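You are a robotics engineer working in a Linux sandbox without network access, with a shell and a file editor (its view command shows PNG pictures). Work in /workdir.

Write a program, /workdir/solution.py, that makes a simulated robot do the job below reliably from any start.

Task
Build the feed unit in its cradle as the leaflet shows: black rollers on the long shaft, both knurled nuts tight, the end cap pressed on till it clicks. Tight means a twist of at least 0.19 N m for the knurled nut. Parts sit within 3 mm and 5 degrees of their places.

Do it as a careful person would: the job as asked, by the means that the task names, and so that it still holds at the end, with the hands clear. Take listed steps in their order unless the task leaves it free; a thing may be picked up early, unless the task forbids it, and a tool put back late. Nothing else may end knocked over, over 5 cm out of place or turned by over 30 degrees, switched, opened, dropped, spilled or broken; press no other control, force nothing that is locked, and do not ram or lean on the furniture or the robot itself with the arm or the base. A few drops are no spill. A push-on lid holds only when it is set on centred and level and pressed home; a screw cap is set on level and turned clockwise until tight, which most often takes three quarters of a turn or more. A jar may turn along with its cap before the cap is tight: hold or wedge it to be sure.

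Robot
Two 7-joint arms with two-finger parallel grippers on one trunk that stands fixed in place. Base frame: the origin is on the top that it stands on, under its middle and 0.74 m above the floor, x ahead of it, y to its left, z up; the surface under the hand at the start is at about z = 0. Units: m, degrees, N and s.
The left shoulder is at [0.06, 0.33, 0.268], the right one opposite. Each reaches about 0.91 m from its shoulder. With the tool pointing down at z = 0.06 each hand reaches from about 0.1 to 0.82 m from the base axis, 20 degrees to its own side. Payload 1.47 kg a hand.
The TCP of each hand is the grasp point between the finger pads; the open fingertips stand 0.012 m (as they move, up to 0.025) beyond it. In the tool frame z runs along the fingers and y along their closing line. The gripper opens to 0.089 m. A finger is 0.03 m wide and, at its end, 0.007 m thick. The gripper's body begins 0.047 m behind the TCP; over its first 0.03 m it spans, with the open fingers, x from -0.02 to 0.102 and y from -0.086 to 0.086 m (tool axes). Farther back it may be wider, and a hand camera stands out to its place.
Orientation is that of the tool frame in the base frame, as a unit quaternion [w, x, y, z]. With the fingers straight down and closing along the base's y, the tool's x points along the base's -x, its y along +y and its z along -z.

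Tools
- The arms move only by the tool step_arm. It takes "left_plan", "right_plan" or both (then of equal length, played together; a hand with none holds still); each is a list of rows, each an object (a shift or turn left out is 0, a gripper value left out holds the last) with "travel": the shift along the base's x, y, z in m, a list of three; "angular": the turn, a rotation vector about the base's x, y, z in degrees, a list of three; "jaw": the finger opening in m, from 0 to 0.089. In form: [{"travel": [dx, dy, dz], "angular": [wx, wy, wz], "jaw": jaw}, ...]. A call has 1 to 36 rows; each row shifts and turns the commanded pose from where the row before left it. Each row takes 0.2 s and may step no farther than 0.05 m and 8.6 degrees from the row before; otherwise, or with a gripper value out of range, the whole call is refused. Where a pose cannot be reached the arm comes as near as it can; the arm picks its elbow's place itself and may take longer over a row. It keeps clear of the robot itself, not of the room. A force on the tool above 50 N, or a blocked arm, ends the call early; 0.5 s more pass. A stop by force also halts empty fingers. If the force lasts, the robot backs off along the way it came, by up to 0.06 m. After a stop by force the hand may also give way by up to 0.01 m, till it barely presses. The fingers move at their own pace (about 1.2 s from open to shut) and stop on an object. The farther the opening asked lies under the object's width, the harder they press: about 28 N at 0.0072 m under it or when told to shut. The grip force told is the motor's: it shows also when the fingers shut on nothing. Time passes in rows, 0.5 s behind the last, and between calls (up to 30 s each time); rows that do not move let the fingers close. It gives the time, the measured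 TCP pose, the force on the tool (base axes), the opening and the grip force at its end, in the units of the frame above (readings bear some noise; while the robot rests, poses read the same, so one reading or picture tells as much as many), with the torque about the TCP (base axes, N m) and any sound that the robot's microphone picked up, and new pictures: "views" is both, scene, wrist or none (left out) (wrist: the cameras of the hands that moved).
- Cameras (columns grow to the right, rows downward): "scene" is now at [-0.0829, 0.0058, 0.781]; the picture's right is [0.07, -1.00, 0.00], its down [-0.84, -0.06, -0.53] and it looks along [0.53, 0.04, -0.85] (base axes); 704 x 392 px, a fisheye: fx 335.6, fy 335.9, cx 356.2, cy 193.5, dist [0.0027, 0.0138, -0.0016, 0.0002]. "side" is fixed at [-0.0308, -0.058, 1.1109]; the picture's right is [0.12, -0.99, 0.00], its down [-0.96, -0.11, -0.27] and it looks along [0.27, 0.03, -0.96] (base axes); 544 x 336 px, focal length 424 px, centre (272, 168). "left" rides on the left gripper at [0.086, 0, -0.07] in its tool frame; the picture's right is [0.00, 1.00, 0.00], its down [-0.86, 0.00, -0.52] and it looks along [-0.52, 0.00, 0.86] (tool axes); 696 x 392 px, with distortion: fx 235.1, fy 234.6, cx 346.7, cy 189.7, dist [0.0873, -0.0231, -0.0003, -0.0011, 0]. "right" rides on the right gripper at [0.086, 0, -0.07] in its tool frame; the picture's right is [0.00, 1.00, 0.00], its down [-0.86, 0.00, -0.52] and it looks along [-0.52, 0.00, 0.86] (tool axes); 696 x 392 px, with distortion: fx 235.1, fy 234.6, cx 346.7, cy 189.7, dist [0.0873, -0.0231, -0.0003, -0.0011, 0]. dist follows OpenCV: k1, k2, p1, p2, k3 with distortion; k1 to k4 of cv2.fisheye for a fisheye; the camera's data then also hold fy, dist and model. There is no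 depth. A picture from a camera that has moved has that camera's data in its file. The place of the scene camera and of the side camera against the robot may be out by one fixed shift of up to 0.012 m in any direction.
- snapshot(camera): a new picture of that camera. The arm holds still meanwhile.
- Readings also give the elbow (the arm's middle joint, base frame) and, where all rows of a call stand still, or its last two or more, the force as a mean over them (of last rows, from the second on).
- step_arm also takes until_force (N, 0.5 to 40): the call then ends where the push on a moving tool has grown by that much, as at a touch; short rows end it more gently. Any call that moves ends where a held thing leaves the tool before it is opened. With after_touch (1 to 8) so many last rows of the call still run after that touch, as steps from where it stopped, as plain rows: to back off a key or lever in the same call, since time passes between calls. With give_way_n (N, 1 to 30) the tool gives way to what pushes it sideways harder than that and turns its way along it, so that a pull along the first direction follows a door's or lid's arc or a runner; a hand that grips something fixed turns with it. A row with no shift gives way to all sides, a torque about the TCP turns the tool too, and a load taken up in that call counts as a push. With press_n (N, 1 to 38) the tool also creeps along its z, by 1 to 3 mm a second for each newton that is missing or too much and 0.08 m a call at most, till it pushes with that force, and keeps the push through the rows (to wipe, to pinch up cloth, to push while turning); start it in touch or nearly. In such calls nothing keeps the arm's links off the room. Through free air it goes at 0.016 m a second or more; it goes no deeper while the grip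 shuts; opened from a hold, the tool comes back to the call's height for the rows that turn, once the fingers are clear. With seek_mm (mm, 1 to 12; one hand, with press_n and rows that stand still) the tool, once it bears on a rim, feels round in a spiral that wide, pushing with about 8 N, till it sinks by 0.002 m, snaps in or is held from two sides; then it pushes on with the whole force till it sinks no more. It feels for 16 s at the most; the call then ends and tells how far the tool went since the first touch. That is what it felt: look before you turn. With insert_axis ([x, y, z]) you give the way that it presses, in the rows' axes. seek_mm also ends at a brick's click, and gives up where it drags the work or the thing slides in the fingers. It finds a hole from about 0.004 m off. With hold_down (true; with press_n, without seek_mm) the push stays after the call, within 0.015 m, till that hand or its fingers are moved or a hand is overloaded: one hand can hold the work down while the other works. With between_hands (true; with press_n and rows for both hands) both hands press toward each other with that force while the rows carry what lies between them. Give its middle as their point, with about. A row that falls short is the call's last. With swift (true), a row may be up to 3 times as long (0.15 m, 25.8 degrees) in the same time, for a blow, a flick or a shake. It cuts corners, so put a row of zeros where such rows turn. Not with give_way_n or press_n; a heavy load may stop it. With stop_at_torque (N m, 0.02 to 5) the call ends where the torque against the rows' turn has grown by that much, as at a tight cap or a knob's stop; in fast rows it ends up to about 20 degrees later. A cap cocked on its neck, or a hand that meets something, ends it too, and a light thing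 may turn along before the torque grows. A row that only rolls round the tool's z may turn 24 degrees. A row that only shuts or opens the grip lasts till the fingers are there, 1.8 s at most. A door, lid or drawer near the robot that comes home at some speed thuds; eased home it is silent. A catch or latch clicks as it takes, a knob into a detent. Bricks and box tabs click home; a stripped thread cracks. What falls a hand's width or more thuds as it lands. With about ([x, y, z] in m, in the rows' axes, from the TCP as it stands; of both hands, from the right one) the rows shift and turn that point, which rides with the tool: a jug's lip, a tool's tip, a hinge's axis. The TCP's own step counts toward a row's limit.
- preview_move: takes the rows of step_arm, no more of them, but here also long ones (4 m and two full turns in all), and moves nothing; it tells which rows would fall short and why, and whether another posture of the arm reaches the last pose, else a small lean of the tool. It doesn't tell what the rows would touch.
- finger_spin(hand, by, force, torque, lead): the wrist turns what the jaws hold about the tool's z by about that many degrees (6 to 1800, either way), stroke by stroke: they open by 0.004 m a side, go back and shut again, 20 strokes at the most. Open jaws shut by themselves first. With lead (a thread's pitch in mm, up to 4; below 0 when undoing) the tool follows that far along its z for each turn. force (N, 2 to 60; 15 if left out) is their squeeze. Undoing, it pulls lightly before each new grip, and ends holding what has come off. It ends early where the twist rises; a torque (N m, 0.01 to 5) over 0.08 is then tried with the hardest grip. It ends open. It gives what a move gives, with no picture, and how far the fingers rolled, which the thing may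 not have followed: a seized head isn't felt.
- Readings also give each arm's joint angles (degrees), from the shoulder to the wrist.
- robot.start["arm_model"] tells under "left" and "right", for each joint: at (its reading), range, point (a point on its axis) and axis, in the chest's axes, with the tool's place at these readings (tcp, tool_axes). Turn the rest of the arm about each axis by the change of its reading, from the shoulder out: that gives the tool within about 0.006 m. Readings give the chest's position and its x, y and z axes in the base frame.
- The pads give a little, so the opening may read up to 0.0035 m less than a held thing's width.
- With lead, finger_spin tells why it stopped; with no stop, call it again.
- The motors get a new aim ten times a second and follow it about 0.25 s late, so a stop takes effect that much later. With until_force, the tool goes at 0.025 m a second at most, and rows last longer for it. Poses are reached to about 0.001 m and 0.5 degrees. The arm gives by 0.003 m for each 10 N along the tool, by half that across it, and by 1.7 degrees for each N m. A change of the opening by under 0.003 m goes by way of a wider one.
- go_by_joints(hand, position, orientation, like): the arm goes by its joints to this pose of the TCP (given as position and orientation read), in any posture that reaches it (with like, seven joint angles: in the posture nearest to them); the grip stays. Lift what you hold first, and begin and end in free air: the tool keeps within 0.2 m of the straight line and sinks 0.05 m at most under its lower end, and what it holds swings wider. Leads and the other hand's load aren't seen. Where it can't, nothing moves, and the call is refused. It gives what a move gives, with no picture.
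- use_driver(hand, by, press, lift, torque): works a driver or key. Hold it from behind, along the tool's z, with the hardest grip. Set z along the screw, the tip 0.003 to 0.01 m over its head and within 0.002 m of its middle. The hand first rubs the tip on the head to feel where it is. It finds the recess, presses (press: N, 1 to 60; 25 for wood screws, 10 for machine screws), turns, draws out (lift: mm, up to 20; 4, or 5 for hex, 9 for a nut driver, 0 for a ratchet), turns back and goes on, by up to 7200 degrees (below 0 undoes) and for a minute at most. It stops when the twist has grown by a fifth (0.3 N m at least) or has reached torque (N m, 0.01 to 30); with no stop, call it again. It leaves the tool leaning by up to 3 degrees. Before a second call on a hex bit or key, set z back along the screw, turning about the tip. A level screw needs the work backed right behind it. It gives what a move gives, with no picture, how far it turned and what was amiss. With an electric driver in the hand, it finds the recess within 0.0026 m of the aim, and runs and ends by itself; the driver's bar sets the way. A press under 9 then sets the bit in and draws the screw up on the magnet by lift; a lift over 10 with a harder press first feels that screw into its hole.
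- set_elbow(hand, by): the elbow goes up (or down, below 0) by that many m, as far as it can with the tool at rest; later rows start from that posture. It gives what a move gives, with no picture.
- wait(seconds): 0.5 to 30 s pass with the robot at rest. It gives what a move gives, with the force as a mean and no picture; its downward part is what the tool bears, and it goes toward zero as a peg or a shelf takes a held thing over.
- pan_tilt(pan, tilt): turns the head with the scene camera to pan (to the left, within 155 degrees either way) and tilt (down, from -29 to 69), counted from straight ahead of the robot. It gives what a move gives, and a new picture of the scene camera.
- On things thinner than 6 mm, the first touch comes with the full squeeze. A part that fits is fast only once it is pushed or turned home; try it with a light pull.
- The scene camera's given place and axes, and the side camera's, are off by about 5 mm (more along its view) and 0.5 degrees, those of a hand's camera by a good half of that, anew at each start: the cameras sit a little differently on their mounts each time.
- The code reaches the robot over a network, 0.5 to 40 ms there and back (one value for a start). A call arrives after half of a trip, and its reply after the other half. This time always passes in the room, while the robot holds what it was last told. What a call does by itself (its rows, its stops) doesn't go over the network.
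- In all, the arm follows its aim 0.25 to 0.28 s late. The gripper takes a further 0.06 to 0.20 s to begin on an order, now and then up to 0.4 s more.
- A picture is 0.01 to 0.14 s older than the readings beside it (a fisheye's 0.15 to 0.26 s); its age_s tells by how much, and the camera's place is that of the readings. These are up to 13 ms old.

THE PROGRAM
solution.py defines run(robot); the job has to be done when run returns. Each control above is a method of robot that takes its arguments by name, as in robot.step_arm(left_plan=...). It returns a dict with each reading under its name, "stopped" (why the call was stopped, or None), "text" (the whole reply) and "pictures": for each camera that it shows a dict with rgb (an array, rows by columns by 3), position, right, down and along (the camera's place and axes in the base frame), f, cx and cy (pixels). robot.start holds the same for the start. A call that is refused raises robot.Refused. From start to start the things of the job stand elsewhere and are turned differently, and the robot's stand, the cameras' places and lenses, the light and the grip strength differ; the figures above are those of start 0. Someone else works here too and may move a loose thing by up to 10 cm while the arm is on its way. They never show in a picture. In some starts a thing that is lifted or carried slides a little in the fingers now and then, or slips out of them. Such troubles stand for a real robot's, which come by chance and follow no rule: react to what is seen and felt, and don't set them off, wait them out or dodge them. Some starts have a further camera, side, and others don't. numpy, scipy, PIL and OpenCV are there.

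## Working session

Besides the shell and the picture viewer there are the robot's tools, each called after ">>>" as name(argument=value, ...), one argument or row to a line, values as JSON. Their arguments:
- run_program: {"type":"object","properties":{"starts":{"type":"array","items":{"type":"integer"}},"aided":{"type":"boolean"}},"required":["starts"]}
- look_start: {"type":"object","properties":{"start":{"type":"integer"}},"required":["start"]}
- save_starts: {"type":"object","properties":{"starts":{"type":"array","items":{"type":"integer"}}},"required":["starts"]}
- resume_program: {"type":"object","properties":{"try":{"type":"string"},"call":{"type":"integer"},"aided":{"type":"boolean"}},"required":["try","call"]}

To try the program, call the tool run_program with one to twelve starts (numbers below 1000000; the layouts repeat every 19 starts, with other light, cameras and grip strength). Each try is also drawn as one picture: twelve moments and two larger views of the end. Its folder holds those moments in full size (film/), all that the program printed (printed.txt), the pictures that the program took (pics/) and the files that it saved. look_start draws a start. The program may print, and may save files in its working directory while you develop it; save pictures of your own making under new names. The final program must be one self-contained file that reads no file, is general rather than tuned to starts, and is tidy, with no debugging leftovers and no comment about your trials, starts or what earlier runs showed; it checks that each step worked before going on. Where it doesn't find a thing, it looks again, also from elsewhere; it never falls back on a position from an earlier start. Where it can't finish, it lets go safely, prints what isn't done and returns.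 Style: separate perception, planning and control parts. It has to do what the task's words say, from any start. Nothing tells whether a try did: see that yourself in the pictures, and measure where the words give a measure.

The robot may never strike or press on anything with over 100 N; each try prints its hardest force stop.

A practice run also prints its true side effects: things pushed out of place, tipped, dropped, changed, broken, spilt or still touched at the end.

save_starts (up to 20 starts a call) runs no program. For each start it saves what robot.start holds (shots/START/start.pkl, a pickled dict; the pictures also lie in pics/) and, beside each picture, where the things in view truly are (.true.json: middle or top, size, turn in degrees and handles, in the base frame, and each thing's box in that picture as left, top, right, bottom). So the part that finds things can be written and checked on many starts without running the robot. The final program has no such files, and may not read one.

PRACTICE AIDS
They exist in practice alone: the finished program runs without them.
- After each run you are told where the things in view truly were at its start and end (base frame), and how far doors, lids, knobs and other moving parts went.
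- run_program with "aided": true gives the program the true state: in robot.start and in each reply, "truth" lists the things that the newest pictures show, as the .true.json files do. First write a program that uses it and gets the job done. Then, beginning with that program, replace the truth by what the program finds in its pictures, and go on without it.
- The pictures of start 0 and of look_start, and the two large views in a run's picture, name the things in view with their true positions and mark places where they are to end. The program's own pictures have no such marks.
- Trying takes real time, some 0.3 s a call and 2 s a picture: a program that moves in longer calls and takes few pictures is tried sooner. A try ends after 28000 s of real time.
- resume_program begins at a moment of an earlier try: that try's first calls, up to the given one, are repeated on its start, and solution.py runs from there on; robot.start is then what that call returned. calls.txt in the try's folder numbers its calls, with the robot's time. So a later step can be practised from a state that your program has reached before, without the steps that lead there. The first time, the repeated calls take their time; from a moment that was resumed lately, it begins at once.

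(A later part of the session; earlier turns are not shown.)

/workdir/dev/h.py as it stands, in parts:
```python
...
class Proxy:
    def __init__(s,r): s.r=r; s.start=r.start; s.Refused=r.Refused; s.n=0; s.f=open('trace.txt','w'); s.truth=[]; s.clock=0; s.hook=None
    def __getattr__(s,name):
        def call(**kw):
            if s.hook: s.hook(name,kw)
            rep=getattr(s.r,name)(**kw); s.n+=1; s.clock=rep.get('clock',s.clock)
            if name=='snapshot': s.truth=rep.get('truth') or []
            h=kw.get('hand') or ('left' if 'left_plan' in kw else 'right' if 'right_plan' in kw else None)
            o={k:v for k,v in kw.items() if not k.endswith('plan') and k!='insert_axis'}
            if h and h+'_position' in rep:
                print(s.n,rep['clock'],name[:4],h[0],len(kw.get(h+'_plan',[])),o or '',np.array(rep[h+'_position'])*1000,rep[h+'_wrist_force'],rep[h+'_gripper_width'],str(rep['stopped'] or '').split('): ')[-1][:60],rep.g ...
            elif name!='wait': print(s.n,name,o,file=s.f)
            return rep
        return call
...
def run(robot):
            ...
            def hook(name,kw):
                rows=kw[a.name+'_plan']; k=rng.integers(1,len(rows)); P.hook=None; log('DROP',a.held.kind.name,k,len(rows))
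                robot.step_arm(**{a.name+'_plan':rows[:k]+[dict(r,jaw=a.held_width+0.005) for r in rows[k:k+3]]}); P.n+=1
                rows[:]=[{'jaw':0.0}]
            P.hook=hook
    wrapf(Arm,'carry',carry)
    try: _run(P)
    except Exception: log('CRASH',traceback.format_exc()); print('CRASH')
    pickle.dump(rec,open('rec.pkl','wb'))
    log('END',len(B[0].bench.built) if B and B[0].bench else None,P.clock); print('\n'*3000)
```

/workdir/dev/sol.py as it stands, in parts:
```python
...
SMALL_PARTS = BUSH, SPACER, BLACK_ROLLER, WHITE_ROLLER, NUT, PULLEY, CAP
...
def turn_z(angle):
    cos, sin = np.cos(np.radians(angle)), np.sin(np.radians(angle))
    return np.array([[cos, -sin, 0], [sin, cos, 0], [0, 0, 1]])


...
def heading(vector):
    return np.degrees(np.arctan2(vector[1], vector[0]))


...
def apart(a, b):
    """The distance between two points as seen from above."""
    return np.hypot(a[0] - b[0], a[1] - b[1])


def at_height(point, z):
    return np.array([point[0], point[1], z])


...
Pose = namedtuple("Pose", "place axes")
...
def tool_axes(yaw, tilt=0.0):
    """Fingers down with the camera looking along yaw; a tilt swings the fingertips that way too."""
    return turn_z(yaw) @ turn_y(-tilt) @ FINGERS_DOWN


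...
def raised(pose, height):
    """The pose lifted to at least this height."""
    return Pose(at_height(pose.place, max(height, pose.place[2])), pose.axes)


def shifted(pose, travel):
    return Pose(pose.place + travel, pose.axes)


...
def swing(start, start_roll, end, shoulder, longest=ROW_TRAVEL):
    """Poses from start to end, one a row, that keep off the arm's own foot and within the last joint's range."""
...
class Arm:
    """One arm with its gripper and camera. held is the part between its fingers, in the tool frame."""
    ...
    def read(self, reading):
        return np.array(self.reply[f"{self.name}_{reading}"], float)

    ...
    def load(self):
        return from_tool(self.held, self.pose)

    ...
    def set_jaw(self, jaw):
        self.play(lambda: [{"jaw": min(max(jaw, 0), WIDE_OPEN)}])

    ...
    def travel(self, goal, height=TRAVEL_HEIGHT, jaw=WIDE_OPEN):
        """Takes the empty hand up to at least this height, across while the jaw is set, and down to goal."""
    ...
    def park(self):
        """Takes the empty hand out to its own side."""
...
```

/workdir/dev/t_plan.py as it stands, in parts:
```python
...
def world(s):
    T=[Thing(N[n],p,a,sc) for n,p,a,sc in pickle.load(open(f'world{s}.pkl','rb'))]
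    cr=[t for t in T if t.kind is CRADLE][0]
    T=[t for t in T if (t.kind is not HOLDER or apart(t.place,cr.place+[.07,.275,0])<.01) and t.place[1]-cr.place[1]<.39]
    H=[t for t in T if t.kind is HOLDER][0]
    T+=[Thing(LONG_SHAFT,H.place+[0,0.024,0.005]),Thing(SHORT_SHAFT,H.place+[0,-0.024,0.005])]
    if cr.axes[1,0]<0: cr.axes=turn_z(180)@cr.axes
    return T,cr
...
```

```bash
cd /workdir/runs; grep -A22 CRASH 015_start9/trace.txt | tail -14; echo; sed -n '/TAKE 5 spacer/,$p' 015_start0/trace.txt | head -8 | cut -c1-200; grep -B8 "TAKE 5 spacer" 015_start0/trace.txt | head -9| cut -c1-200; echo; grep -B6 -A6 "# 89 TROUBLE" 015_start6/trace.txt | cut -c1-200; echo; grep -B6 -A6 "# 663 TROUBLE" 015_start12/trace.txt | cut -c1-200; ls 015_start0; sed -n 250,253p 015_start0/calls.txt | cut -c1-900
```

```text
  File "solution.py", line 1460, in build
    self.bench = self.scout.survey()
                 ~~~~~~~~~~~~~~~~~^^
  File "solution.py", line 1684, in g
    r=f(*a,**k)
  File "solution.py", line 1411, in survey
    self.look_again(FAR_STATIONS)
    ~~~~~~~~~~~~~~~^^^^^^^^^^^^^^
  File "solution.py", line 1420, in look_again
    self.admit(part)
    ~~~~~~~~~~^^^^^^
  File "solution.py", line 1446, in admit
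    part = at_rest(examine(guess, self.look_from(arm, stations), resting_heights(bench.things, kind)))
                   ~~~~~~~^^^^^^^^^^^^^^^^^^^^^^^^^^^^^^^^^^^^^^^^^^^^^^^^^^^^^^^^^^^^^^^^^^^^^^^^^^^

# 250 TAKE 5 spacer sleeve left fit cost 0.7 [ 395.7 -123.1    0. ] lean 0 tilt 0 0 roll 203 162 t 461.7
251 463.9 step l 9  [ 381.5 -105.7  211. ] [-0.4, 0.1, -0.1] 0.0246   
# 251 TROUBLE the left hand did not get to [ 0.4 -0.1  0.1] (out of reach)
# 251 TAKE 5 spacer sleeve left fit cost 0.7 [ 395.7 -123.1    0. ] lean 0 tilt 0 0 roll 243 302 t 463.9
252 465.4 step l 9  [ 381.5 -105.5  210.4] [0.4, -0.4, 0.5] 0.0246   
# 252 TROUBLE the left hand did not get to [ 0.4 -0.1  0.1] (out of reach)
# 252 TAKE 5 spacer sleeve left fit cost 0.7 [ 395.7 -123.1    0. ] lean 0 tilt 0 0 roll 63 122 t 465.4
253 468.1 step l 19  [ 385.9 -112.2  208.9] [-0.5, -0.4, -0.4] 0.0246   
244 457.8 step l 8 {'until_force': 5} [321.7 -41.3 119.9] [0.0, 0.6, 0.1] 0.0081   
# 244 DOWN [ 0.1 -0.9  9.9] False
245 458.7 step l 1  [321.5 -41.2 118.7] [-0.2, 0.0, -0.1] 0.0158   
247 snapshot {'camera': 'left'}
# 247 SEEN seat_low short shaft [ 0.2 -0.2  0. ] 0.39 true [ 0.1 -0.3 -0.   0. ]
248 460.7 step l 2  [322.  -41.4 189.7] [0.0, 0.4, -0.5] 0.0158   
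250 snapshot {'camera': 'left'}
# 250 SEEN seat_high short shaft [ 0.3 -0.7  0. ] 0.50 true [ 0.1 -0.3 -0.   0. ]
# 250 TAKE 5 spacer sleeve left fit cost 0.7 [ 395.7 -123.1    0. ] lean 0 tilt 0 0 roll 203 162 t 461.7

86 157.1 step r 4 {'until_force': 5} [222.8 -42.4  30.9] [0.5, -0.2, -0.2] 0.017   
# 86 DOWN [-99.5  80.6   0. ] False
87 158.2 step r 1  [222.7 -41.5  30.8] [1.0, 0.1, -0.3] 0.0252   
# 87 TAKE 0 end cap right aside cost 1.4 [ 141.2 -387.4    0. ] lean 0 tilt 32 32 roll 185 192 t 158.2
88 164.1 step r 23  [ 144.7 -391.   149.9] [0.8, -0.1, 0.1] 0.0242   
89 166.2 step r 2 {'until_force': 6} [ 144.  -388.7  108.2] [0.0, 0.7, -0.7] 0.0242   
# 89 TROUBLE the right hand did not get to [ 0.1 -0.4  0.1] (out of reach)
# 89 TAKE 0 end cap right aside cost 1.9 [ 141.2 -387.4    0. ] lean 0 tilt 32 32 roll 214 211 t 166.2
90 169.3 step r 9  [ 149.6 -388.4  150.9] [-0.1, 0.1, 0.2] 0.0242   
91 171.6 step r 2 {'until_force': 6} [ 148.3 -389.   108.6] [0.7, -0.5, -0.1] 0.0242   
# 91 TROUBLE the right hand did not get to [ 0.1 -0.4  0.1] (out of reach)
# 91 TAKE 0 end cap right aside cost 1.9 [ 141.2 -387.4    0. ] lean 0 tilt 32 32 roll 147 132 t 171.6
92 173.3 step r 14  [ 148.2 -388.   138.4] [0.2, 1.0, 0.0] 0.0242   

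659 1242.6 step r 2  [272.7 -61.7 191.2] [0.1, 0.4, -0.3] 0.0437   
661 snapshot {'camera': 'right'}
# 661 SEEN seat_high belt pulley [ 0.2 -0.6  0. ] 0.53 true None
# 661 TAKE 19 end cap right aside cost 2.2 [ 149.  -335.4    0. ] lean 0 tilt 32 32 roll 183 181 t 1243.6
662 1247.5 step r 15  [ 155.6 -334.4  148.5] [1.1, -0.3, -0.8] 0.0239   
663 1249.7 step r 2 {'until_force': 6} [ 157.8 -334.2  109.3] [-0.1, -0.4, -1.1] 0.0239   
# 663 TROUBLE the right hand did not get to [ 0.2 -0.3  0.1] (out of reach)
# 663 TAKE 19 end cap right aside cost 3.2 [ 149.  -335.4    0. ] lean 0 tilt 32 32 roll 183 181 t 1249.7
664 1251.8 step r 6  [ 156.2 -335.6  147.4] [0.0, 0.4, -0.5] 0.0239   
665 1253.9 step r 2 {'until_force': 6} [ 157.6 -335.5  108.8] [-0.1, 0.5, -0.3] 0.0239   
# 665 TROUBLE the right hand did not get to [ 0.2 -0.3  0.1] (out of reach)
# 665 TAKE 19 end cap right aside cost 3.6 [ 149.  -335.4    0. ] lean 0 tilt 32 32 roll 156 162 t 1253.9
666 1257.2 step r 9  [ 159.3 -341.9  179.5] [0.7, 0.3, 0.1] 0.0239   
calls.txt
film
film.png
pics
printed.txt
rec.pkl
solution.py
trace.txt
250 461.7 s snapshot
251 463.9 s step_arm
252 465.4 s step_arm
253 468.1 s step_arm
```

```bash
cd /workdir/runs; tail -12 015_start9/trace.txt | cut -c1-200; grep -E "^#" 015_start9/trace.txt | head | cut -c1-200; tail -5 015_start9/calls.txt; head -c 600 015_start0/printed.txt; cd ../dev; cat t_prev.py | head -50; ls ../runs | tr '\n' ' '
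```

```text
  File "solution.py", line 1446, in admit
    part = at_rest(examine(guess, self.look_from(arm, stations), resting_heights(bench.things, kind)))
                   ~~~~~~~^^^^^^^^^^^^^^^^^^^^^^^^^^^^^^^^^^^^^^^^^^^^^^^^^^^^^^^^^^^^^^^^^^^^^^^^^^^
  File "solution.py", line 1685, in g
    if after: after(r,*a,**k)
              ~~~~~^^^^^^^^^^
  File "solution.py", line 1698, in exam
    rec.append(dict(n=P.n,who='exam',thing=T(g),seen=T(r),views=[(v.n,v.eye,v.axes) for v in vs],true=true_near(r),things=[(t.kind and t.kind.name,t.place,t.axes) for t in B[0].bench.things]))
                                                                                                                                                                            ^^^^^^^^^^^^^^^^^
AttributeError: 'NoneType' object has no attribute 'things'

# 102 END None 180.4
# 102 EXAM flanged bush [502.3 113.    9. ] 0.56 -> [502.5 112.2   9.4] lean 1 score 0.46 true [-0.5  0.8 -0.4  0. ]
# 102 CRASH Traceback (most recent call last):
# 102 END None 180.4
98 174.4 s wait
99 174.4 s snapshot
100 179.3 s step_arm
101 180.4 s wait
102 180.4 s snapshot
Fitted: lower frame
Fitted: flanged bush
Fitted: flanged bush
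At the long shaft: the long shaft slipped out of the fingers
Fitted: long shaft
Fitted: short shaft
At the spacer sleeve: the left hand did not get to [ 0.4 -0.1  0.1] (out of reach)
At the spacer sleeve: the left hand did not get to [ 0.4 -0.1  0.1] (out of reach)
At the spacer sleeve: the left hand did not get to [ 0.4 -0.1  0.1] (out of reach)
At the spacer sleeve: the left hand did not get to [ 0.4 -0.1  0.1] (out of reach)
At the spacer sleeve: the left hand did not get to [ 0.4 -0.1  0.1] (out of reach)
Stopped: the spacer slefrom sol import *
import pickle,re,collections
R=pickle.load(open('../runs/011_start3/prev.pkl','rb')); sh=np.array([0.06,-0.33,0.268])
T=collections.defaultdict(str); why=collections.Counter()
for r,rel,tilt,n,rep in R:
    t=rep['text']; ok='every row is in reach' in t
    w=re.findall(r'\(([^;)]*)',t); why.update(set(w))
    g=Pose(at_height(sh+r*turn_z(20)[:,0],0.03),tool_axes(20+rel,tilt))
    m=in_reach(g,sh)
    T[r,rel]+={(1,1):'#',(1,0):'+',(0,1):'X',(0,0):'.'}[int(ok),int(m)]
for r in sorted({k[0] for k in T}): print('%.2f'%r,' '.join(T[k].center(8) for k in T if k[0]==r))
print(why); print(R[0][4]); print(R[300][4])
002_start0 003_start0 004_start0 005_start0 006_start0 007_start21 007_start22 008_start19 008_start20 008_start23 008_start24 008_start25 008_start26 008_start27 008_start28 008_start29 009_start30 009_start31 009_start32 009_start33 009_start34 009_start35 009_start36 009_start37 010_start16 010_start17 010_start2 011_start0 011_start1 011_start10 011_start11 011_start12 011_start13 011_start14 011_start3 011_start4 011_start7 011_start8 012_start4 013_start10 013_start15 013_start3 013_start5 014_start3 015_start0 015_start1 015_start10 015_start11 015_start12 015_start15 015_start16 015_start3 015_start5 015_start6 015_start7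 015_start9 
```

```bash
cd /workdir/dev; python - <<'E'
s=open('h.py').read()
s=s.replace("B[0].bench.things","B[0].scout.bench.things")
s=s.replace("            elif name!='wait': print(s.n,name,o,file=s.f)\n","""                if 'out of reach' in rep['text']: print('# REACH',rep[h+'_joint angles'],rep[h+'_elbow'],rep['text'][max(0,rep['text'].index('out of reach')-80):][:330].replace('\\n',' '),file=s.f)
                s.joints.append((s.n,h,rep[h+'_joint angles'],rep[h+'_position'],rep[h+'_orientation'],rep[h+'_elbow'],rep[h+'_wrist_force'],rep[h+'_moment'],rep[h+'_gripper_width']))
            elif name!='wait': print(s.n,name,o,file=s.f)
""").replace("s.hook=None\n    def __get","s.hook=None; s.joints=[]\n    def __get")
s=s.replace("    pickle.dump(rec,open('rec.pkl','wb'))\n","    pickle.dump(rec,open('rec.pkl','wb')); pickle.dump(P.joints,open('joints.pkl','wb'))\n")
open('h.py','w').write(s)
E
cat > x4.py <<'E'

def run(robot):
    np.set_printoptions(precision=3,suppress=True)
    print(robot.start['text'][:1500])
E
cat sol.py x4.py > ../solution.py; python - <<'E'
import pickle
s=pickle.load(open('/workdir/shots/0/start.pkl','rb'))
import pprint; pprint.pprint(s['arm_model']['left'],width=200)
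E
```

```text
{'at': [32.49, -9.04, 7.52, 111.57, 1.21, 77.39, -140.35],
 'axis': [[0.0, 0.0, -1.0], [0.5371, 0.8435, 0.0], [0.1326, -0.0844, -0.9876], [0.6415, 0.7669, 0.0206], [-0.7514, 0.6227, 0.2182], [0.6381, 0.77, -0.0001], [0.0, 0.0001, 1.0]],
 'point': [[0.06, 0.33, 0.0], [0.06, 0.33, 0.0], [0.0212, 0.3547, 0.2894], [0.0608, 0.3213, 0.2976], [0.3302, 0.096, 0.2985], [0.3302, 0.096, 0.2985], [0.3887, 0.0475, 0.2015]],
 'range': [[-175.0, 175.0], [-116.0, 118.0], [-175.0, 175.0], [-3.0, 181.0], [-175.0, 175.0], [-95.0, 178.0], [-175.0, 175.0]],
 'slides': [False, False, False, False, False, False, False],
 'tcp': [0.3887, 0.0475, 0.0517],
 'tool_axes': [[-1.0, 0.0, 0.0], [0.0, 1.0, -0.0001], [0.0, -0.0001, -1.0]]}
```

>>> resume_program(
  try="015_start6",
  call=89,
)

```text
start 6: the program ran to its end; ended at 166 s after 0 calls; force stops 0; side effects: none; picture: runs/016_start6/film.png
truly, at the start (base frame, m): lower frame middle [0.119, -0.098, 0.054], turned 161.0 degrees; top plate middle [0.425, -0.313, 0.005], turned -116.0 degrees; flanged bush middle [0.341, 0.053, 0.009], turned 14.0 degrees; flanged bush middle [0.331, 0.134, 0.009], turned 118.0 degrees; flanged bush middle [0.234, -0.145, 0.009], turned -8.0 degrees; flanged bush middle [0.148, 0.111, 0.009], turned 92.0 degrees; long drive shaft middle [0.392, 0.174, 0.068], turned -90.0 degrees; short idler shaft middle [0.392, 0.126, 0.056], turned -90.0 degrees; spacer sleeve middle [0.407, -0.195, 0.006], turned -59.0 degrees; rubber roller middle [0.449, -0.068, 0.01], turned 12.0 degrees; spacer sleeve middle [0.511, -0.413, 0.006], turned -84.0 degrees; rubber roller middle [0.417, -0.143, 0.01], turned -122.0 degrees; spacer sleeve middle [0.137, -0.214, 0.006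], turned -91.0 degrees; nylon roller middle [0.436, -0.012, 0.01], turned 43.0 degrees; spacer sleeve middle [0.361, -0.418, 0.006], turned -56.0 degrees; nylon roller middle [0.212, -0.327, 0.01], turned 61.0 degrees
truly, at the end (base frame, m): lower frame middle [0.119, -0.098, 0.054], turned 161.0 degrees; top plate middle [0.425, -0.313, 0.005], turned -116.0 degrees; flanged bush middle [0.341, 0.053, 0.009], turned 14.0 degrees; flanged bush middle [0.331, 0.134, 0.009], turned 118.0 degrees; flanged bush middle [0.234, -0.145, 0.009], turned -8.0 degrees; flanged bush middle [0.148, 0.111, 0.009], turned 92.0 degrees; long drive shaft middle [0.392, 0.174, 0.068], turned -90.0 degrees; short idler shaft middle [0.392, 0.126, 0.056], turned -90.0 degrees; spacer sleeve middle [0.407, -0.195, 0.006], turned -59.0 degrees; rubber roller middle [0.449, -0.068, 0.01], turned 12.0 degrees; spacer sleeve middle [0.511, -0.413, 0.006], turned -84.0 degrees; rubber roller middle [0.417, -0.143, 0.01], turned -122.0 degrees; spacer sleeve middle [0.223, -0.044, 0.006], turned -81.0 degrees; nylon roller middle [0.436, -0.012, 0.01], turned 43.0 degrees; spacer sleeve middle [0.361, -0.418, 0.006], turned -56.0 degrees; nylon roller middle [0.323, -0.326, 0.01], turned 51.0 degrees
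clock: 166.2
left_position: [0.0916, 0.678, 0.3491]
left_orientation: [-0.002, 0.737, 0.676, 0.001]
left_wrist_force: [0.5, 0.1, 0.4]
left_moment: [0.01, 0.01, 0.02]
left_gripper_width: 0.0889
left_gripper_force: 0.1
left_joint angles: [-0.3, -55.6, -48.7, 117.6, -39.8, 102.6, 41.6]
left_elbow: [-0.1638, 0.3693, 0.4623]
right_position: [0.144, -0.3886, 0.1085]
right_orientation: [-0.074, 0.928, -0.248, -0.267]
right_wrist_force: [-0.4, -0.4, -0.2]
right_moment: [0.05, 0.01, -0.05]
right_gripper_width: 0.0242
right_gripper_force: 0.0
right_joint angles: [10.4, -50.2, -47.6, 168.3, -25.9, 87.1, 25.5]
right_elbow: [-0.1298, -0.4039, 0.4832]
right hand out of reach, approached as far as the arm can: row 1 (row 1: the arm would meet the robot's body; short by 0.008 m and 0.0 degrees)
right joints allow a turn about the tool's z of: [30.0, -10.0]
chest position: [0.0001, -0.0, 0.2682]
chest axes: [[1.0, 0.0, 0.0], [0.0, 1.0, 0.0], [0.0, 0.0, 1.0]]
head pan, tilt: [1.0, 68.8]
```

>>> resume_program(
  try="015_start0",
  call=251,
)

```text
start 0: the program ran to its end; ended at 464 s after 0 calls; force stops 0; side effects: none; picture: runs/017_start0/film.png
truly, at the start (base frame, m): lower frame middle [0.474, 0.236, 0.054], turned -87.0 degrees; top plate middle [0.466, -0.138, 0.005], turned -88.0 degrees; flanged bush middle [0.247, 0.241, 0.009], turned 103.0 degrees; flanged bush middle [0.129, 0.006, 0.009], turned -19.0 degrees; flanged bush middle [0.189, 0.032, 0.009], turned 157.0 degrees; flanged bush middle [0.238, -0.087, 0.009], turned 41.0 degrees; long drive shaft middle [0.392, 0.274, 0.068], turned -90.0 degrees; short idler shaft middle [0.392, 0.226, 0.056], turned -90.0 degrees; spacer sleeve middle [0.252, -0.271, 0.006], turned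 -40.0 degrees; rubber roller middle [0.167, -0.089, 0.01], turned -126.0 degrees; spacer sleeve middle [0.396, -0.123, 0.006], turned -153.0 degrees; rubber roller middle [0.189, -0.293, 0.01], turned -40.0 degrees; spacer sleeve middle [0.345, -0.281, 0.006], turned -91.0 degrees; nylon roller middle [0.426, 0.073, 0.01], turned -117.0 degrees; spacer sleeve middle [0.401, -0.345, 0.006], turned -88.0 degrees; nylon roller middle [0.487, 0.005, 0.01], turned -79.0 degrees
truly, at the end (base frame, m): lower frame middle [0.322, -0.025, 0.062], turned -90.0 degrees; top plate middle [0.466, -0.138, 0.005], turned -88.0 degrees; flanged bush middle [0.322, -0.009, 0.019], turned 77.0 degrees; flanged bush middle [0.129, 0.006, 0.009], turned -19.0 degrees; flanged bush middle [0.322, -0.041, 0.019], turned 166.0 degrees; flanged bush middle [0.238, -0.087, 0.009], turned 41.0 degrees; long drive shaft middle [0.323, -0.009, 0.073], turned -45.0 degrees; short idler shaft middle [0.322, -0.041, 0.061], turned -130.0 degrees; spacer sleeve middle [0.443, -0.286, 0.006], turned -46.0 degrees; rubber roller middle [0.167, -0.089, 0.01], turned -126.0 degrees; spacer sleeve middle [0.396, -0.123, 0.006], turned -153.0 degrees; rubber roller middle [0.4, -0.245, 0.01], turned -40.0 degrees; spacer sleeve middle [0.345, -0.281, 0.006], turned -91.0 degrees; nylon roller middle [0.426, 0.073, 0.01], turned -117.0 degrees; spacer sleeve middle [0.401, -0.345, 0.006], turned -88.0 degrees; nylon roller middle [0.487, 0.005, 0.01], turned -79.0 degrees
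clock: 463.9
left_position: [0.3813, -0.1059, 0.211]
left_orientation: [0.003, 0.941, -0.339, 0.0]
left_wrist_force: [0.8, 0.6, 0.3]
left_moment: [0.0, -0.02, 0.04]
left_gripper_width: 0.0246
left_gripper_force: 0.1
left_joint angles: [-110.4, -63.4, 114.7, 40.3, -125.0, -95.6, 173.9]
left_elbow: [0.1994, 0.0929, 0.3786]
left hand out of reach, approached as far as the arm can: row 6 (row 6: joint 6, 7 at its end (1 is at the shoulder); short by 0.004 m and 1.0 degrees)
right_position: [0.093, -0.6737, 0.349]
right_orientation: [0.002, 0.739, -0.674, 0.004]
right_wrist_force: [0.0, -0.1, -0.1]
right_moment: [-0.01, 0.02, -0.01]
right_gripper_width: 0.0883
right_gripper_force: 0.0
right_joint angles: [-37.7, -33.4, -33.9, 121.4, -17.9, 87.0, 18.6]
right_elbow: [-0.0577, -0.2765, 0.5371]
left joints allow a turn about the tool's z of: [360.0, 0.0]
chest position: [0.0, -0.0, 0.2681]
chest axes: [[1.0, 0.0, 0.0], [0.0, 1.0, 0.0], [0.0, 0.0, 1.0]]
head pan, tilt: [4.3, 57.8]
```

```bash
cd /workdir/dev; python t_prev.py | cut -c1-250 | head -30; python - <<'E'
import pickle
R=pickle.load(open('../runs/011_start3/prev.pkl','rb'))
print(sorted({r[1] for r in R}),sorted({r[2] for r in R}))
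from t_plan import *
for s in range(19):
    T,cr=world(s)
    for t in T:
        if t.kind in SMALL_PARTS:
            d=[apart(t.place,(0.06,y)) for y in (.33,-.33)]; m=apart(t.place,(0,0))
            if min(d)<0.135 or m<0.13: print(s,t.kind.name,np.round(t.place[:2],3),round(min(d),3),round(m,3))
E
grep -B14 -A3 "# 95 TROUBLE" ../runs/015_start12/trace.txt | cut -c1-170
```

```text
0.13  #....    .....    .....    ...+X   .....+##  ...+#    .....    #....  
0.16  #+...    #+...    +....    ...+#   .....+##  ...+#    ....+    #+...  
0.20  ##+..    ##+..    #+++#    ..+##   ....+###  ..+##    #+++#    ##+..  
0.24  ###..    ###++    #####    .+###   ...+####  ++###    #####    ###+.  
0.30 ######++ ######## ######## ++###### ..+##### ++###### ######## ######++
0.36 ######## ######## ######## ######## .+###### ######## ######## ########
0.42 ######## ######## ######## ######## ######## ######## ######## ########
0.50 +####### ######## ######## ######## #######+ ######## ######## +#######
0.60 ...##### .+###### ######## ######+. ######.. ######+. ######## ..+#####
0.68 ....#### ....#### ++#####+ #####... #####... #####... ++#####+ ....####
Counter({"row 4: the arm would meet the robot's body": 12, 'row 5: the arm is stretched': 12, "row 6: the arm would meet the robot's body": 11, 'row 3: joint 2, 4 at its end (1 is at the shoulder': 10, "row 5: the arm would meet the robot's body": 9,
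{'stopped': None, 'text': 'every row is in reach', 'every row is in reach': '', 'pictures': {}}
{'stopped': None, 'text': 'every row is in reach', 'every row is in reach': '', 'pictures': {}}
[30, 60, 90, 135, 180, 225, 270, 330] [-60, -45, -30, -15, 0, 15, 30, 45]
0 black roller [ 0.19 -0.29] 0.135 0.349
0 flanged bush [0.13 0.01] 0.331 0.129
1 flanged bush [0.06 0.09] 0.244 0.107
4 flanged bush [ 0.12 -0.02] 0.313 0.123
4 flanged bush [0.15 0.24] 0.126 0.287
5 flanged bush [ 0.18 -0.37] 0.13 0.411
6 end cap [ 0.14 -0.39] 0.099 0.411
8 white roller [ 0.16 -0.29] 0.105 0.329
10 spacer sleeve [0.12 0.03] 0.311 0.12
10 end cap [ 0.17 -0.36] 0.113 0.395
10 flanged bush [0.09 0.07] 0.26 0.114
12 spacer sleeve [ 0.07 -0.09] 0.242 0.115
13 belt pulley [ 0.11 -0.02] 0.319 0.115
15 flanged bush [0.12 0.01] 0.323 0.124
15 spacer sleeve [ 0.04 -0.22] 0.116 0.22
16 end cap [ 0.17 -0.28] 0.123 0.326
18 white roller [ 0.13 -0.41] 0.104 0.427
84 149.9 step r 1  [ 265.5 -245.9   29.3] [0.3, -0.7, 0.4] 0.0439   
85 151.0 step r 1  [ 265.5 -246.    29.3] [-0.8, 0.0, 0.5] 0.0358   
86 153.2 step r 6  [ 314.9 -216.6   60.7] [-0.1, 0.1, 0.1] 0.0002 the held thing left the tool; the commanded pose is now the   
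# 86 TROUBLE the belt pulley slipped out of the fingers
# 86 TAKE 0 end cap right aside cost 1.3 [ 214.  -331.1    0. ] lean 0 tilt -20 -20 roll 31 51 t 153.2
87 158.6 step r 20  [ 213.6 -332.   149.4] [-0.6, -0.2, -0.5] 0.024   
88 163.0 step r 2 {'until_force': 6} [ 211.7 -330.8   56.9] [-0.2, 0.5, -0.3] 0.024   
90 snapshot {'camera': 'right'}
# 90 SEEN take end cap [0.7 0.6 0. ] 0.65 true None
91 164.8 step r 1  [ 213.8 -330.8   54.3] [-0.1, -0.5, -0.3] 0.024   
92 166.3 step r 1 {'until_force': 6} [ 215.1 -331.7   30.6] [0.8, -0.3, -0.1] 0.024   
93 167.0 step r 1  [ 214.1 -331.4   30.4] [-1.0, 0.3, -0.3] 0.024   
94 168.4 step r 1  [ 214.1 -331.4   30.4] [0.8, -0.3, 0.3] 0.0003   
95 169.7 step r 1  [ 214.1 -331.5   30.3] [0.5, -0.1, 0.1] 0.0237   
# 95 TROUBLE the fingers did not shut properly on the end cap
# 95 TAKE 0 spacer sleeve right aside cost 1.4 [ 72.7 -88.5   0. ] lean 0 tilt 15 15 roll 72 84 t 169.7
96 175.8 step r 22  [ 67.  -86.2 148.8] [-0.6, -0.9, 0.0] 0.0247   
97 180.2 step r 3 {'until_force': 6} [ 71.8 -88.2  51.5] [0.2, -0.3, 0.8] 0.0247   
```

```bash
cd /workdir/dev; cat > x4.py <<'E'

import pickle,re
def run(robot):
    R,L=Arm(robot,'right'),Arm(robot,'left'); out=[]
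    k=int(abs(robot.start['pictures']['left']['rgb'].sum()))
    def long_rows(poses):
        return [{"travel":(b.place-a.place).tolist(),"angular":Rotation.from_matrix(b.axes@a.axes.T).as_rotvec(degrees=True).tolist()} for a,b in zip(poses,poses[1:])]
    L.park()
    az=-25
    for roll in (30,50,130,155,180,205,230,310,330):
        R.travel(Pose(at_height(R.shoulder+0.3*turn_z(az)[:,0],0.23),tool_axes(az+roll)))
        for r in (0.085,0.1,0.115,0.13):
            for tilt in ((-30,-45,-58) if roll<90 or roll>270 else (24,32,45,58)):
                g=Pose(at_height(R.shoulder+r*turn_z(az)[:,0],0.028),tool_axes(az+roll,tilt))
                for how in (0,1):
                    pre=raised(g,0.21) if how==0 else shifted(g,-0.07*g.axes[:,2])
                    poses=[R.pose,*swing(R.pose,R.roll,raised(pre,0.21),R.shoulder),pre,g]
                    rep=robot.preview_move(right_plan=long_rows(poses))
                    out.append(('R',roll,r,tilt,how,len(poses)-1,rep['text']))
    R.park()
    for roll in (100,125,150,280,305,330):
        L.travel(Pose(np.array([0.35,-0.15,0.23]),tool_axes(-65+roll)))
        for a,r in ((-35,0.1),(0,0.09),(25,0.1),(-35,0.14),(0,0.14)):
            p=at_height(R.shoulder+r*turn_z(a)[:,0],0.028)
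            for tilt in ((24,32,45) if roll<200 else (-20,-30,-45)):
                g=Pose(p,tool_axes(heading(p-L.shoulder)+roll,tilt))
                pre=shifted(g,-0.07*g.axes[:,2])
                poses=[L.pose,*swing(L.pose,L.roll,raised(pre,0.15),L.shoulder),pre,g]
                rep=robot.preview_move(left_plan=long_rows(poses))
                out.append(('L',roll,(a,r),tilt,1,len(poses)-1,rep['text']))
    pickle.dump(out,open('prev.pkl','wb'))
E
cat sol.py x4.py > ../solution.py; cd ../runs;  grep -B32 -A1 "# 554 TROUBLE" 015_start3/trace.txt | cut -c1-170;  grep -B12 -A1 "# 461 TROUBLE" 015_start10/trace.txt | cut -c1-170; grep -B22 -A1 "# 189 TROUBLE" 015_start16/trace.txt | cut -c1-170
```

```text
# 527 SEEN seat_high white roller [ 0.4 -0.7  0. ] 0.42 true [0.1 0.2 0.  0. ]
# 527 TAKE 13 top plate right fit cost 0.4 [ 400.  -496.5    0. ] lean 0 tilt 0 0 roll 199 269 t 822.1
528 825.7 step r 12  [ 400.9 -496.3  211.4] [0.2, 0.0, -0.4] 0.0885   
530 snapshot {'camera': 'right'}
531 828.1 step r 4  [ 399.5 -496.2  149.2] [0.9, 0.0, -0.1] 0.0519   
532 832.9 step r 3 {'until_force': 6} [ 399.7 -495.6   46.5] [0.7, 0.0, 0.0] 0.0519   
534 snapshot {'camera': 'right'}
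# 534 SEEN take top plate [-0.5  0.3  0. ] 0.69 true [-0.8  0.1  0.   0. ]
535 834.7 step r 1  [ 399.6 -495.8   44.6] [0.7, 0.2, -1.0] 0.0519   
536 836.0 step r 1 {'until_force': 6} [ 399.5 -496.1   25.1] [-0.7, 0.9, 0.1] 0.0519   
537 837.9 step r 1  [ 399.2 -496.    25.2] [0.0, -0.2, -0.5] 0.0438   
538 842.2 step r 18  [ 323.7 -325.5  190.8] [0.1, -1.5, -1.7] 0.0438   
540 snapshot {'camera': 'right'}
# 540 SEEN fit top plate [ 0.5 -1.4  0. ] 0.63 true [ 0.2 -0.4 -0.6  0. ]
541 844.9 step r 1 {'until_force': 6} [ 322.  -326.8  164.1] [0.4, -0.1, -2.0] 0.0438   
542 845.6 step r 1  [ 324.  -325.7  165. ] [0.4, 0.2, -1.2] 0.0438   
543 846.4 step r 1  [ 322.5 -325.1  165.3] [0.4, 0.3, -2.2] 0.0438   
544 847.1 step r 1  [ 322.  -325.9  164.9] [-0.2, 0.4, -0.7] 0.0438   
545 847.9 step r 1  [ 322.9 -324.8  164.3] [-0.2, 0.2, -1.4] 0.0438   
546 848.6 step r 1  [ 322.9 -326.5  164.8] [1.4, 0.8, -1.9] 0.0438   
547 849.4 step r 1  [ 322.9 -324.8  164.3] [0.7, 0.2, -1.5] 0.0438   
548 852.2 step r 16 {'until_force': 5} [ 323.1 -325.   139.5] [-0.2, -0.9, -1.2] 0.0438 the force on the tool changed by as much as was asked; the c  
# 548 DOWN [  0.1   0.4 114.3] True
549 854.5 step r 9 {'press_n': 5} [ 323.7 -325.6  130.4] [-3.0, -0.3, 4.0] 0.0438   
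# 549 STIR 0.0007 [  0.8   0.2 105.2]
550 855.6 step r 4 {'until_force': 5} [ 323.1 -325.7  130.2] [-2.3, 1.1, -1.2] 0.0438 the force on the tool changed by as much as was asked; the c  
# 550 DOWN [  0.3   0.1 105. ] True
551 856.8 step r 1  [ 323.2 -325.7  130.1] [-0.3, 1.1, 0.3] 0.0513   
552 857.5 step r 1  [ 323.  -324.7  141.5] [0.0, -0.2, -0.4] 0.0513   
553 858.6 step r 1  [ 323.4 -324.7  141.1] [-0.3, 0.0, 0.2] 0.0356   
554 859.9 step r 6 {'until_force': 8} [ 324.2 -324.7  139.5] [0.3, 1.2, 0.7] 0.0356 the force on the tool changed by as much as was asked; the c  
# 554 DOWN [ 324.2 -324.7  139.5] True
# 554 TROUBLE the fingers find its top +10 mm from where it belongs
# 554 SEARCH top plate
454 647.0 step r 1  [323.1 -25.2 165.1] [-0.1, 0.2, -1.7] 0.0442   
455 649.6 step r 16 {'until_force': 5} [323.6 -24.5 141. ] [-1.1, -0.7, -1.1] 0.0442 the force on the tool changed by as much as was asked; the c  
# 455 DOWN [  1.1   0.6 115.9] True
456 651.9 step r 9 {'press_n': 5} [323.9 -24.4 137.2] [-1.5, -1.1, -0.2] 0.0442   
# 456 STIR 0.0007 [  1.4   0.7 112.1]
457 653.2 step r 7 {'until_force': 5} [323.9 -24.4 130.5] [-1.0, -3.2, -2.4] 0.0442 the force on the tool changed by as much as was asked; the c  
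# 457 DOWN [  1.3   0.6 105.4] True
458 654.3 step r 1  [325.2 -23.3 130.4] [0.5, 0.2, -0.9] 0.0513   
459 655.0 step r 1  [323.4 -22.5 141.1] [0.8, -0.2, -0.3] 0.0513   
460 656.2 step r 1  [323.4 -22.6 141. ] [-0.2, -0.6, -0.1] 0.0361   
461 657.4 step r 6 {'until_force': 8} [324.3 -23.3 139.4] [-0.5, 0.8, 0.0] 0.0361 the force on the tool changed by as much as was asked; the c  
# 461 DOWN [324.3 -23.3 139.4] True
# 461 TROUBLE the fingers find its top +10 mm from where it belongs
# 461 SEARCH top plate
175 snapshot {'camera': 'right'}
# 175 SEEN fit flanged bush [-1.9 -0.6  0. ] 0.22 true [-0.4 -0.3 -0.1  0. ]
176 266.1 step r 1 {'until_force': 6} [324.2 -38.8  58.9] [0.4, 0.7, 0.1] 0.0196   
177 266.8 step r 1  [322.2 -39.7  59.9] [-0.2, -0.2, -0.8] 0.0196   
178 267.6 step r 1  [322.3 -39.7  59.9] [0.4, 0.0, 0.3] 0.0196   
179 268.3 step r 1  [322.  -40.8  59.8] [0.5, -0.2, -0.2] 0.0196   
180 269.0 step r 1  [322.1 -40.7  59.8] [0.8, 1.2, -0.4] 0.0196   
181 270.2 step r 5 {'until_force': 5} [321.4 -41.6  56.4] [0.5, 0.7, -1.7] 0.0196 the force on the tool changed by as much as was asked; the c  
# 181 DOWN [-0.9 -1.1 19.5] True
182 272.6 step r 9 {'press_n': 5} [321.8 -40.1  55.4] [0.9, 1.0, 4.2] 0.0196   
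# 182 STIR 0.0007 [-0.3  0.5 18.5]
183 273.7 step r 4 {'until_force': 5} [321.4 -40.4  53.7] [-0.2, 0.5, 0.2] 0.0196 the force on the tool changed by as much as was asked; the c  
# 183 DOWN [-0.9  0.1 16.8] True
184 276.1 step r 9 {'press_n': 5} [321.6 -39.2  52.9] [-1.8, 1.7, 4.3] 0.0196   
# 184 STIR 0.0015 [-0.7  1.4 16. ]
185 277.3 step r 3 {'until_force': 5} [322.2 -37.3  49.2] [-0.8, -0.7, 0.4] 0.0192 the force on the tool changed by as much as was asked; the c  
# 185 DOWN [ 0.   3.5 12.3] True
186 278.4 step r 1  [322.3 -37.3  49.2] [-0.4, -0.4, 1.5] 0.0277   
187 279.2 step r 1  [321.  -37.7  66.7] [-0.6, 0.3, 0.0] 0.0277   
188 280.3 step r 1  [320.9 -36.7  67.1] [0.3, 0.9, 0.8] 0.0116   
189 281.9 step r 7 {'until_force': 8} [322.5 -37.5  60.4] [-0.1, -1.3, 2.0] 0.0116 the force on the tool changed by as much as was asked; the c  
# 189 DOWN [322.5 -37.5  60.4] True
# 189 TROUBLE the fingers find its top +7 mm from where it belongs
# 189 SEARCH flanged bush
```

>>> run_program(
  starts=[6],
  aided=true,
)

```text
start 6: the program ran to its end; ended at 53 s after 363 calls; force stops 0; side effects: none; picture: runs/018_start6/film.png
truly, at the start (base frame, m): lower frame middle [0.119, -0.098, 0.054], turned 161.0 degrees; top plate middle [0.425, -0.313, 0.005], turned -116.0 degrees; flanged bush middle [0.341, 0.053, 0.009], turned 14.0 degrees; flanged bush middle [0.331, 0.134, 0.009], turned 118.0 degrees; flanged bush middle [0.234, -0.145, 0.009], turned -8.0 degrees; flanged bush middle [0.148, 0.111, 0.009], turned 92.0 degrees; long drive shaft middle [0.392, 0.174, 0.068], turned -90.0 degrees; short idler shaft middle [0.392, 0.126, 0.056], turned -90.0 degrees; spacer sleeve middle [0.407, -0.195, 0.006], turned -59.0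 degrees; rubber roller middle [0.449, -0.068, 0.01], turned 12.0 degrees; spacer sleeve middle [0.511, -0.413, 0.006], turned -84.0 degrees; rubber roller middle [0.417, -0.143, 0.01], turned -122.0 degrees; spacer sleeve middle [0.137, -0.214, 0.006], turned -91.0 degrees; nylon roller middle [0.436, -0.012, 0.01], turned 43.0 degrees; spacer sleeve middle [0.361, -0.418, 0.006], turned -56.0 degrees; nylon roller middle [0.212, -0.327, 0.01], turned 61.0 degrees
truly, at the end (base frame, m): lower frame middle [0.119, -0.098, 0.054], turned 161.0 degrees; top plate middle [0.425, -0.313, 0.005], turned -116.0 degrees; flanged bush middle [0.341, 0.053, 0.009], turned 14.0 degrees; flanged bush middle [0.331, 0.134, 0.009], turned 118.0 degrees; flanged bush middle [0.234, -0.145, 0.009], turned -8.0 degrees; flanged bush middle [0.148, 0.111, 0.009], turned 92.0 degrees; long drive shaft middle [0.392, 0.174, 0.068], turned -90.0 degrees; short idler shaft middle [0.392, 0.126, 0.056], turned -90.0 degrees; spacer sleeve middle [0.407, -0.195, 0.006], turned -59.0 degrees; rubber roller middle [0.449, -0.068, 0.01], turned 12.0 degrees; spacer sleeve middle [0.511, -0.413, 0.006], turned -84.0 degrees; rubber roller middle [0.417, -0.143, 0.01], turned -122.0 degrees; spacer sleeve middle [0.137, -0.214, 0.006], turned -91.0 degrees; nylon roller middle [0.436, -0.012, 0.01], turned 43.0 degrees; spacer sleeve middle [0.361, -0.418, 0.006], turned -56.0 degrees; nylon roller middle [0.212, -0.327, 0.01], turned 61.0 degrees
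```

```bash
cd /workdir/dev; python - <<'E'
import pickle,re,collections
R=pickle.load(open('../runs/018_start6/prev.pkl','rb'))
def code(n,t):
    if 'every row is in reach' in t: return '#'
    rows=re.findall(r'row (\d+): ([^;]*);',t)
    last=[w for k,w in rows if int(k)==n]
    w=(last or [rows[0][1]])[0]
    c='b' if 'body' in w else 'j' if 'joint' in w else 's' if 'stretched' in w else 'o' if 'other' in w else '?'
    return c.upper() if last else c
for arm in 'RL':
    T=collections.defaultdict(str)
    for a,roll,r,tilt,how,n,t in R:
        if a==arm: T[r,roll]+=code(n,t)+(' ' if how and arm=='R' else '')
    rolls=list(dict.fromkeys(k[1] for k in T)); print(arm,' '*10,''.join(str(x).ljust(14) for x in rolls))
    for r in dict.fromkeys(k[0] for k in T): print(str(r).ljust(12),''.join(T[r,x].ljust(14) for x in rolls))
for i in (0,131,300,330): print(R[i])
E
```

```text
R            30            50            130           155           180           205           230           310           330           
0.085        bb bB bB      bb bB bB      bb bb bB bB   bB bB bB bB   BB BB BB BB   bB bB bB bB   bb bb bB bB   bb bB bB      bb bB bB      
0.1          BB BB BB      bB bB bB      bB bB bB bB   BB BB BB BB   ## ## ## ##   BB BB BB BB   bb bB bB bB   bB bB bB      BB BB BB      
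0.115        BB B# JB      bB BB BB      BB BB BB BB   ## ## ## ##   ## ## ## ##   ## ## ## ##   BB BB BB BB   BB BB BB      BB ## ##      
0.13         ## ## ##      B# B# B#      ## B# ## ##   ## ## ## ##   ## ## ## ##   ## ## ## ##   B# B# BB B#   ## ## ##      ## ## ##      
L            100           125           150           280           305           330           
(-35, 0.1)   ooo           ooo           oss           ooo           ooo           oss           
(0, 0.09)    ooo           ooo           oos           ooo           ooo           oos           
(25, 0.1)    ooo           ooo           ooo           ooo           ooo           ooo           
(-35, 0.14)  ooo           sss           sss           ooo           sss           sss           
(0, 0.14)    ooo           ooo           sss           ooo           ooo           oss           
('R', 30, 0.085, -30, 0, 7, "right hand would fall short: row 5, 6, 7 (row 5: the arm would meet the robot's body; short by 0.02 m and 3.0 degrees; no clear posture reaches the last pose from here)")
('R', 180, 0.115, 32, 1, 6, 'every row is in reach')
('L', 150, (0, 0.14), 45, 1, 11, 'left hand would fall short: row 5, 6, 7, 8, 9, 10, 11 (row 5: the arm is stretched; short by 0.02 m and 3.0 degrees; no clear posture reaches the last pose from here)')
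('L', 305, (0, 0.14), -45, 1, 12, 'left hand would fall short: row 6, 7, 8, 9, 10, 11, 12 (row 6: the arm would meet the other arm; short by 0.005 m and 1.0 degrees; no clear posture reaches the last pose from here)')
```

```bash
cd /workdir/dev; cat > x4.py <<'E'

import pickle,re
def run(robot):
    R,L=Arm(robot,'right'),Arm(robot,'left'); out=[]
    def long_rows(poses):
        return [{"travel":(b.place-a.place).tolist(),"angular":Rotation.from_matrix(b.axes@a.axes.T).as_rotvec(degrees=True).tolist()} for a,b in zip(poses,poses[1:])]
    L.park()
    az=-35
    for roll,tilt,jaw in ((180,32,0.024),(180,32,0.089),(170,32,0.024),(190,32,0.024),(150,32,0.024),(180,38,0.024),(180,24,0.024),(130,32,0.024),(30,-30,0.024),(30,-58,0.024),(15,-58,0.024),(330,-58,0.024)):
        R.travel(Pose(at_height(R.shoulder+0.25*turn_z(az)[:,0],0.21),tool_axes(az+roll,tilt)),jaw=jaw); R.set_jaw(jaw)
        line=[]
        for z in (0.02,0.028,0.04,0.06,0.08,0.1,0.13,0.16,0.21):
            lo,hi=0.06,0.156
            for _ in range(6):
                r=(lo+hi)/2
                g,pre=(Pose(at_height(R.shoulder+x*turn_z(az)[:,0],z),tool_axes(az+roll,tilt)) for x in (r,0.18))
                rep=robot.preview_move(right_plan=long_rows([R.pose,pre,g]))
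                if 'every row' in rep['text']: hi=r
                else: lo=r
            line.append(round(hi*1000))
        print(roll,tilt,jaw,line)
E
cat sol.py x4.py > ../solution.py
```

```text
(no output)
```

>>> run_program(
  starts=[6],
  aided=true,
)

```text
start 6: the program ran to its end; ended at 55 s after 674 calls; force stops 0; side effects: none; picture: runs/019_start6/film.png
truly, at the start (base frame, m): lower frame middle [0.119, -0.098, 0.054], turned 161.0 degrees; top plate middle [0.425, -0.313, 0.005], turned -116.0 degrees; flanged bush middle [0.341, 0.053, 0.009], turned 14.0 degrees; flanged bush middle [0.331, 0.134, 0.009], turned 118.0 degrees; flanged bush middle [0.234, -0.145, 0.009], turned -8.0 degrees; flanged bush middle [0.148, 0.111, 0.009], turned 92.0 degrees; long drive shaft middle [0.392, 0.174, 0.068], turned -90.0 degrees; short idler shaft middle [0.392, 0.126, 0.056], turned -90.0 degrees; spacer sleeve middle [0.407, -0.195, 0.006], turned -59.0 degrees; rubber roller middle [0.449, -0.068, 0.01], turned 12.0 degrees; spacer sleeve middle [0.511, -0.413, 0.006], turned -84.0 degrees; rubber roller middle [0.417, -0.143, 0.01], turned -122.0 degrees; spacer sleeve middle [0.137, -0.214, 0.006], turned -91.0 degrees; nylon roller middle [0.436, -0.012, 0.01], turned 43.0 degrees; spacer sleeve middle [0.361, -0.418, 0.006], turned -56.0 degrees; nylon roller middle [0.212, -0.327, 0.01], turned 61.0 degrees
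truly, at the end (base frame, m): lower frame middle [0.119, -0.098, 0.054], turned 161.0 degrees; top plate middle [0.425, -0.313, 0.005], turned -116.0 degrees; flanged bush middle [0.341, 0.053, 0.009], turned 14.0 degrees; flanged bush middle [0.331, 0.134, 0.009], turned 118.0 degrees; flanged bush middle [0.234, -0.145, 0.009], turned -8.0 degrees; flanged bush middle [0.148, 0.111, 0.009], turned 92.0 degrees; long drive shaft middle [0.392, 0.174, 0.068], turned -90.0 degrees; short idler shaft middle [0.392, 0.126, 0.056], turned -90.0 degrees; spacer sleeve middle [0.407, -0.195, 0.006], turned -59.0 degrees; rubber roller middle [0.449, -0.068, 0.01], turned 12.0 degrees; spacer sleeve middle [0.511, -0.413, 0.006], turned -84.0 degrees; rubber roller middle [0.417, -0.143, 0.01], turned -122.0 degrees; spacer sleeve middle [0.137, -0.214, 0.006], turned -91.0 degrees; nylon roller middle [0.436, -0.012, 0.01], turned 43.0 degrees; spacer sleeve middle [0.361, -0.418, 0.006], turned -56.0 degrees; nylon roller middle [0.212, -0.327, 0.01], turned 61.0 degrees
180 32 0.024 [88, 92, 99, 104, 105, 105, 94, 96, 90]
180 32 0.089 [78, 84, 87, 87, 88, 76, 75, 73, 64]
170 32 0.024 [88, 90, 98, 104, 104, 104, 96, 98, 92]
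190 32 0.024 [90, 94, 102, 108, 108, 108, 99, 99, 93]
150 32 0.024 [92, 96, 104, 109, 108, 109, 102, 102, 96]
180 38 0.024 [88, 93, 102, 107, 107, 107, 98, 98, 93]
180 24 0.024 [92, 94, 98, 102, 104, 104, 93, 94, 88]
130 32 0.024 [98, 100, 107, 111, 109, 109, 102, 104, 94]
30 -30 0.024 [117, 115, 115, 115, 114, 114, 108, 109, 98]
30 -58 0.024 [94, 105, 112, 112, 112, 107, 105, 107, 99]
15 -58 0.024 [90, 100, 111, 111, 111, 108, 104, 104, 92]
330 -58 0.024 [90, 100, 111, 111, 111, 107, 104, 107, 98]
```

```bash
cd /workdir/runs; cat 019_start6/printed.txt; for d in 1 3 5 7 10 11; do grep -B7 "no longer" 015_start$d/trace.txt | grep "^#" | cut -c1-150; done
```

```text
180 32 0.024 [88, 92, 99, 104, 105, 105, 94, 96, 90]
180 32 0.089 [78, 84, 87, 87, 88, 76, 75, 73, 64]
170 32 0.024 [88, 90, 98, 104, 104, 104, 96, 98, 92]
190 32 0.024 [90, 94, 102, 108, 108, 108, 99, 99, 93]
150 32 0.024 [92, 96, 104, 109, 108, 109, 102, 102, 96]
180 38 0.024 [88, 93, 102, 107, 107, 107, 98, 98, 93]
180 24 0.024 [92, 94, 98, 102, 104, 104, 93, 94, 88]
130 32 0.024 [98, 100, 107, 111, 109, 109, 102, 104, 94]
30 -30 0.024 [117, 115, 115, 115, 114, 114, 108, 109, 98]
30 -58 0.024 [94, 105, 112, 112, 112, 107, 105, 107, 99]
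15 -58 0.024 [90, 100, 111, 111, 111, 108, 104, 104, 92]
330 -58 0.024 [90, 100, 111, 111, 111, 107, 104, 107, 98]
# 71 DOWN [  -0.2 -220.3    0.1] True
# 72 TAKE 0 knurled nut left aside cost 1.2 [100.4 148.    0. ] lean 0 tilt 15 15 roll 228 233 t 124.9
# 76 SEEN take knurled nut [0.5 1.7 0. ] 0.08 true None
# 76 TROUBLE the knurled nut is no longer where it was
# 104 DOWN [-139.9 -240.     0. ] True
# 105 TAKE 0 end cap right aside cost 0.9 [ 396.2 -298.2    0. ] lean 0 tilt 0 0 roll 175 175 t 182.5
# 109 SEEN take end cap [1.3 3.8 0. ] 0.11 true None
# 109 TROUBLE the end cap is no longer where it was
# 84 DOWN [  -1.4 -279.2    0.9] False
# 85 TAKE 0 black roller right aside cost 0.9 [ 146.8 -466.5    0. ] lean 0 tilt 15 15 roll 187 183 t 154.7
# 89 SEEN take black roller [-0.5 -2.2  0. ] 0.07 true [-86.8  -3.5   0.    0. ]
# 89 TROUBLE the black roller is no longer where it was
# 59 SURVEY [ 322.3 -124.9    0. ] 89.99 20 [array([-2.1, -0.9, -4.1,  4. ,  3.5,  6.5]), array([-0.2, -0.6,  0.6, -8. ,  0. ,  4. ])]
# 59 TAKE 0 white roller left aside cost 0.8 [ 206.6 -176.4    0. ] lean 0 tilt 8 8 roll 314 309 t 91.5
# 63 SEEN take white roller [3.1 2.2 0. ] 0.07 true [-48.6 -37.6   0.    0. ]
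# 63 TROUBLE the white roller is no longer where it was
# 96 TAKE 0 end cap right aside cost 1.5 [ 170.6 -355.8    0. ] lean 0 tilt 32 32 roll 173 175 t 163.1
# 101 SEEN take end cap [1.3 2.8 0. ] 0.06 true None
# 101 TROUBLE the end cap is no longer where it was
# 356 SEEN seat_high spacer sleeve [-0.3  0.3  0. ] 0.43 true [-0.1  0.6  0.   0. ]
# 356 TAKE 11 black roller left fit cost 0.5 [ 293.6 -275.3    0. ] lean 0 tilt 0 0 roll 159 162 t 540.9
# 360 SEEN take black roller [ 0.6 -1.3  0. ] 0.08 true [ 5.4 57.3  0.   0. ]
# 360 TROUBLE the black roller is no longer where it was
```

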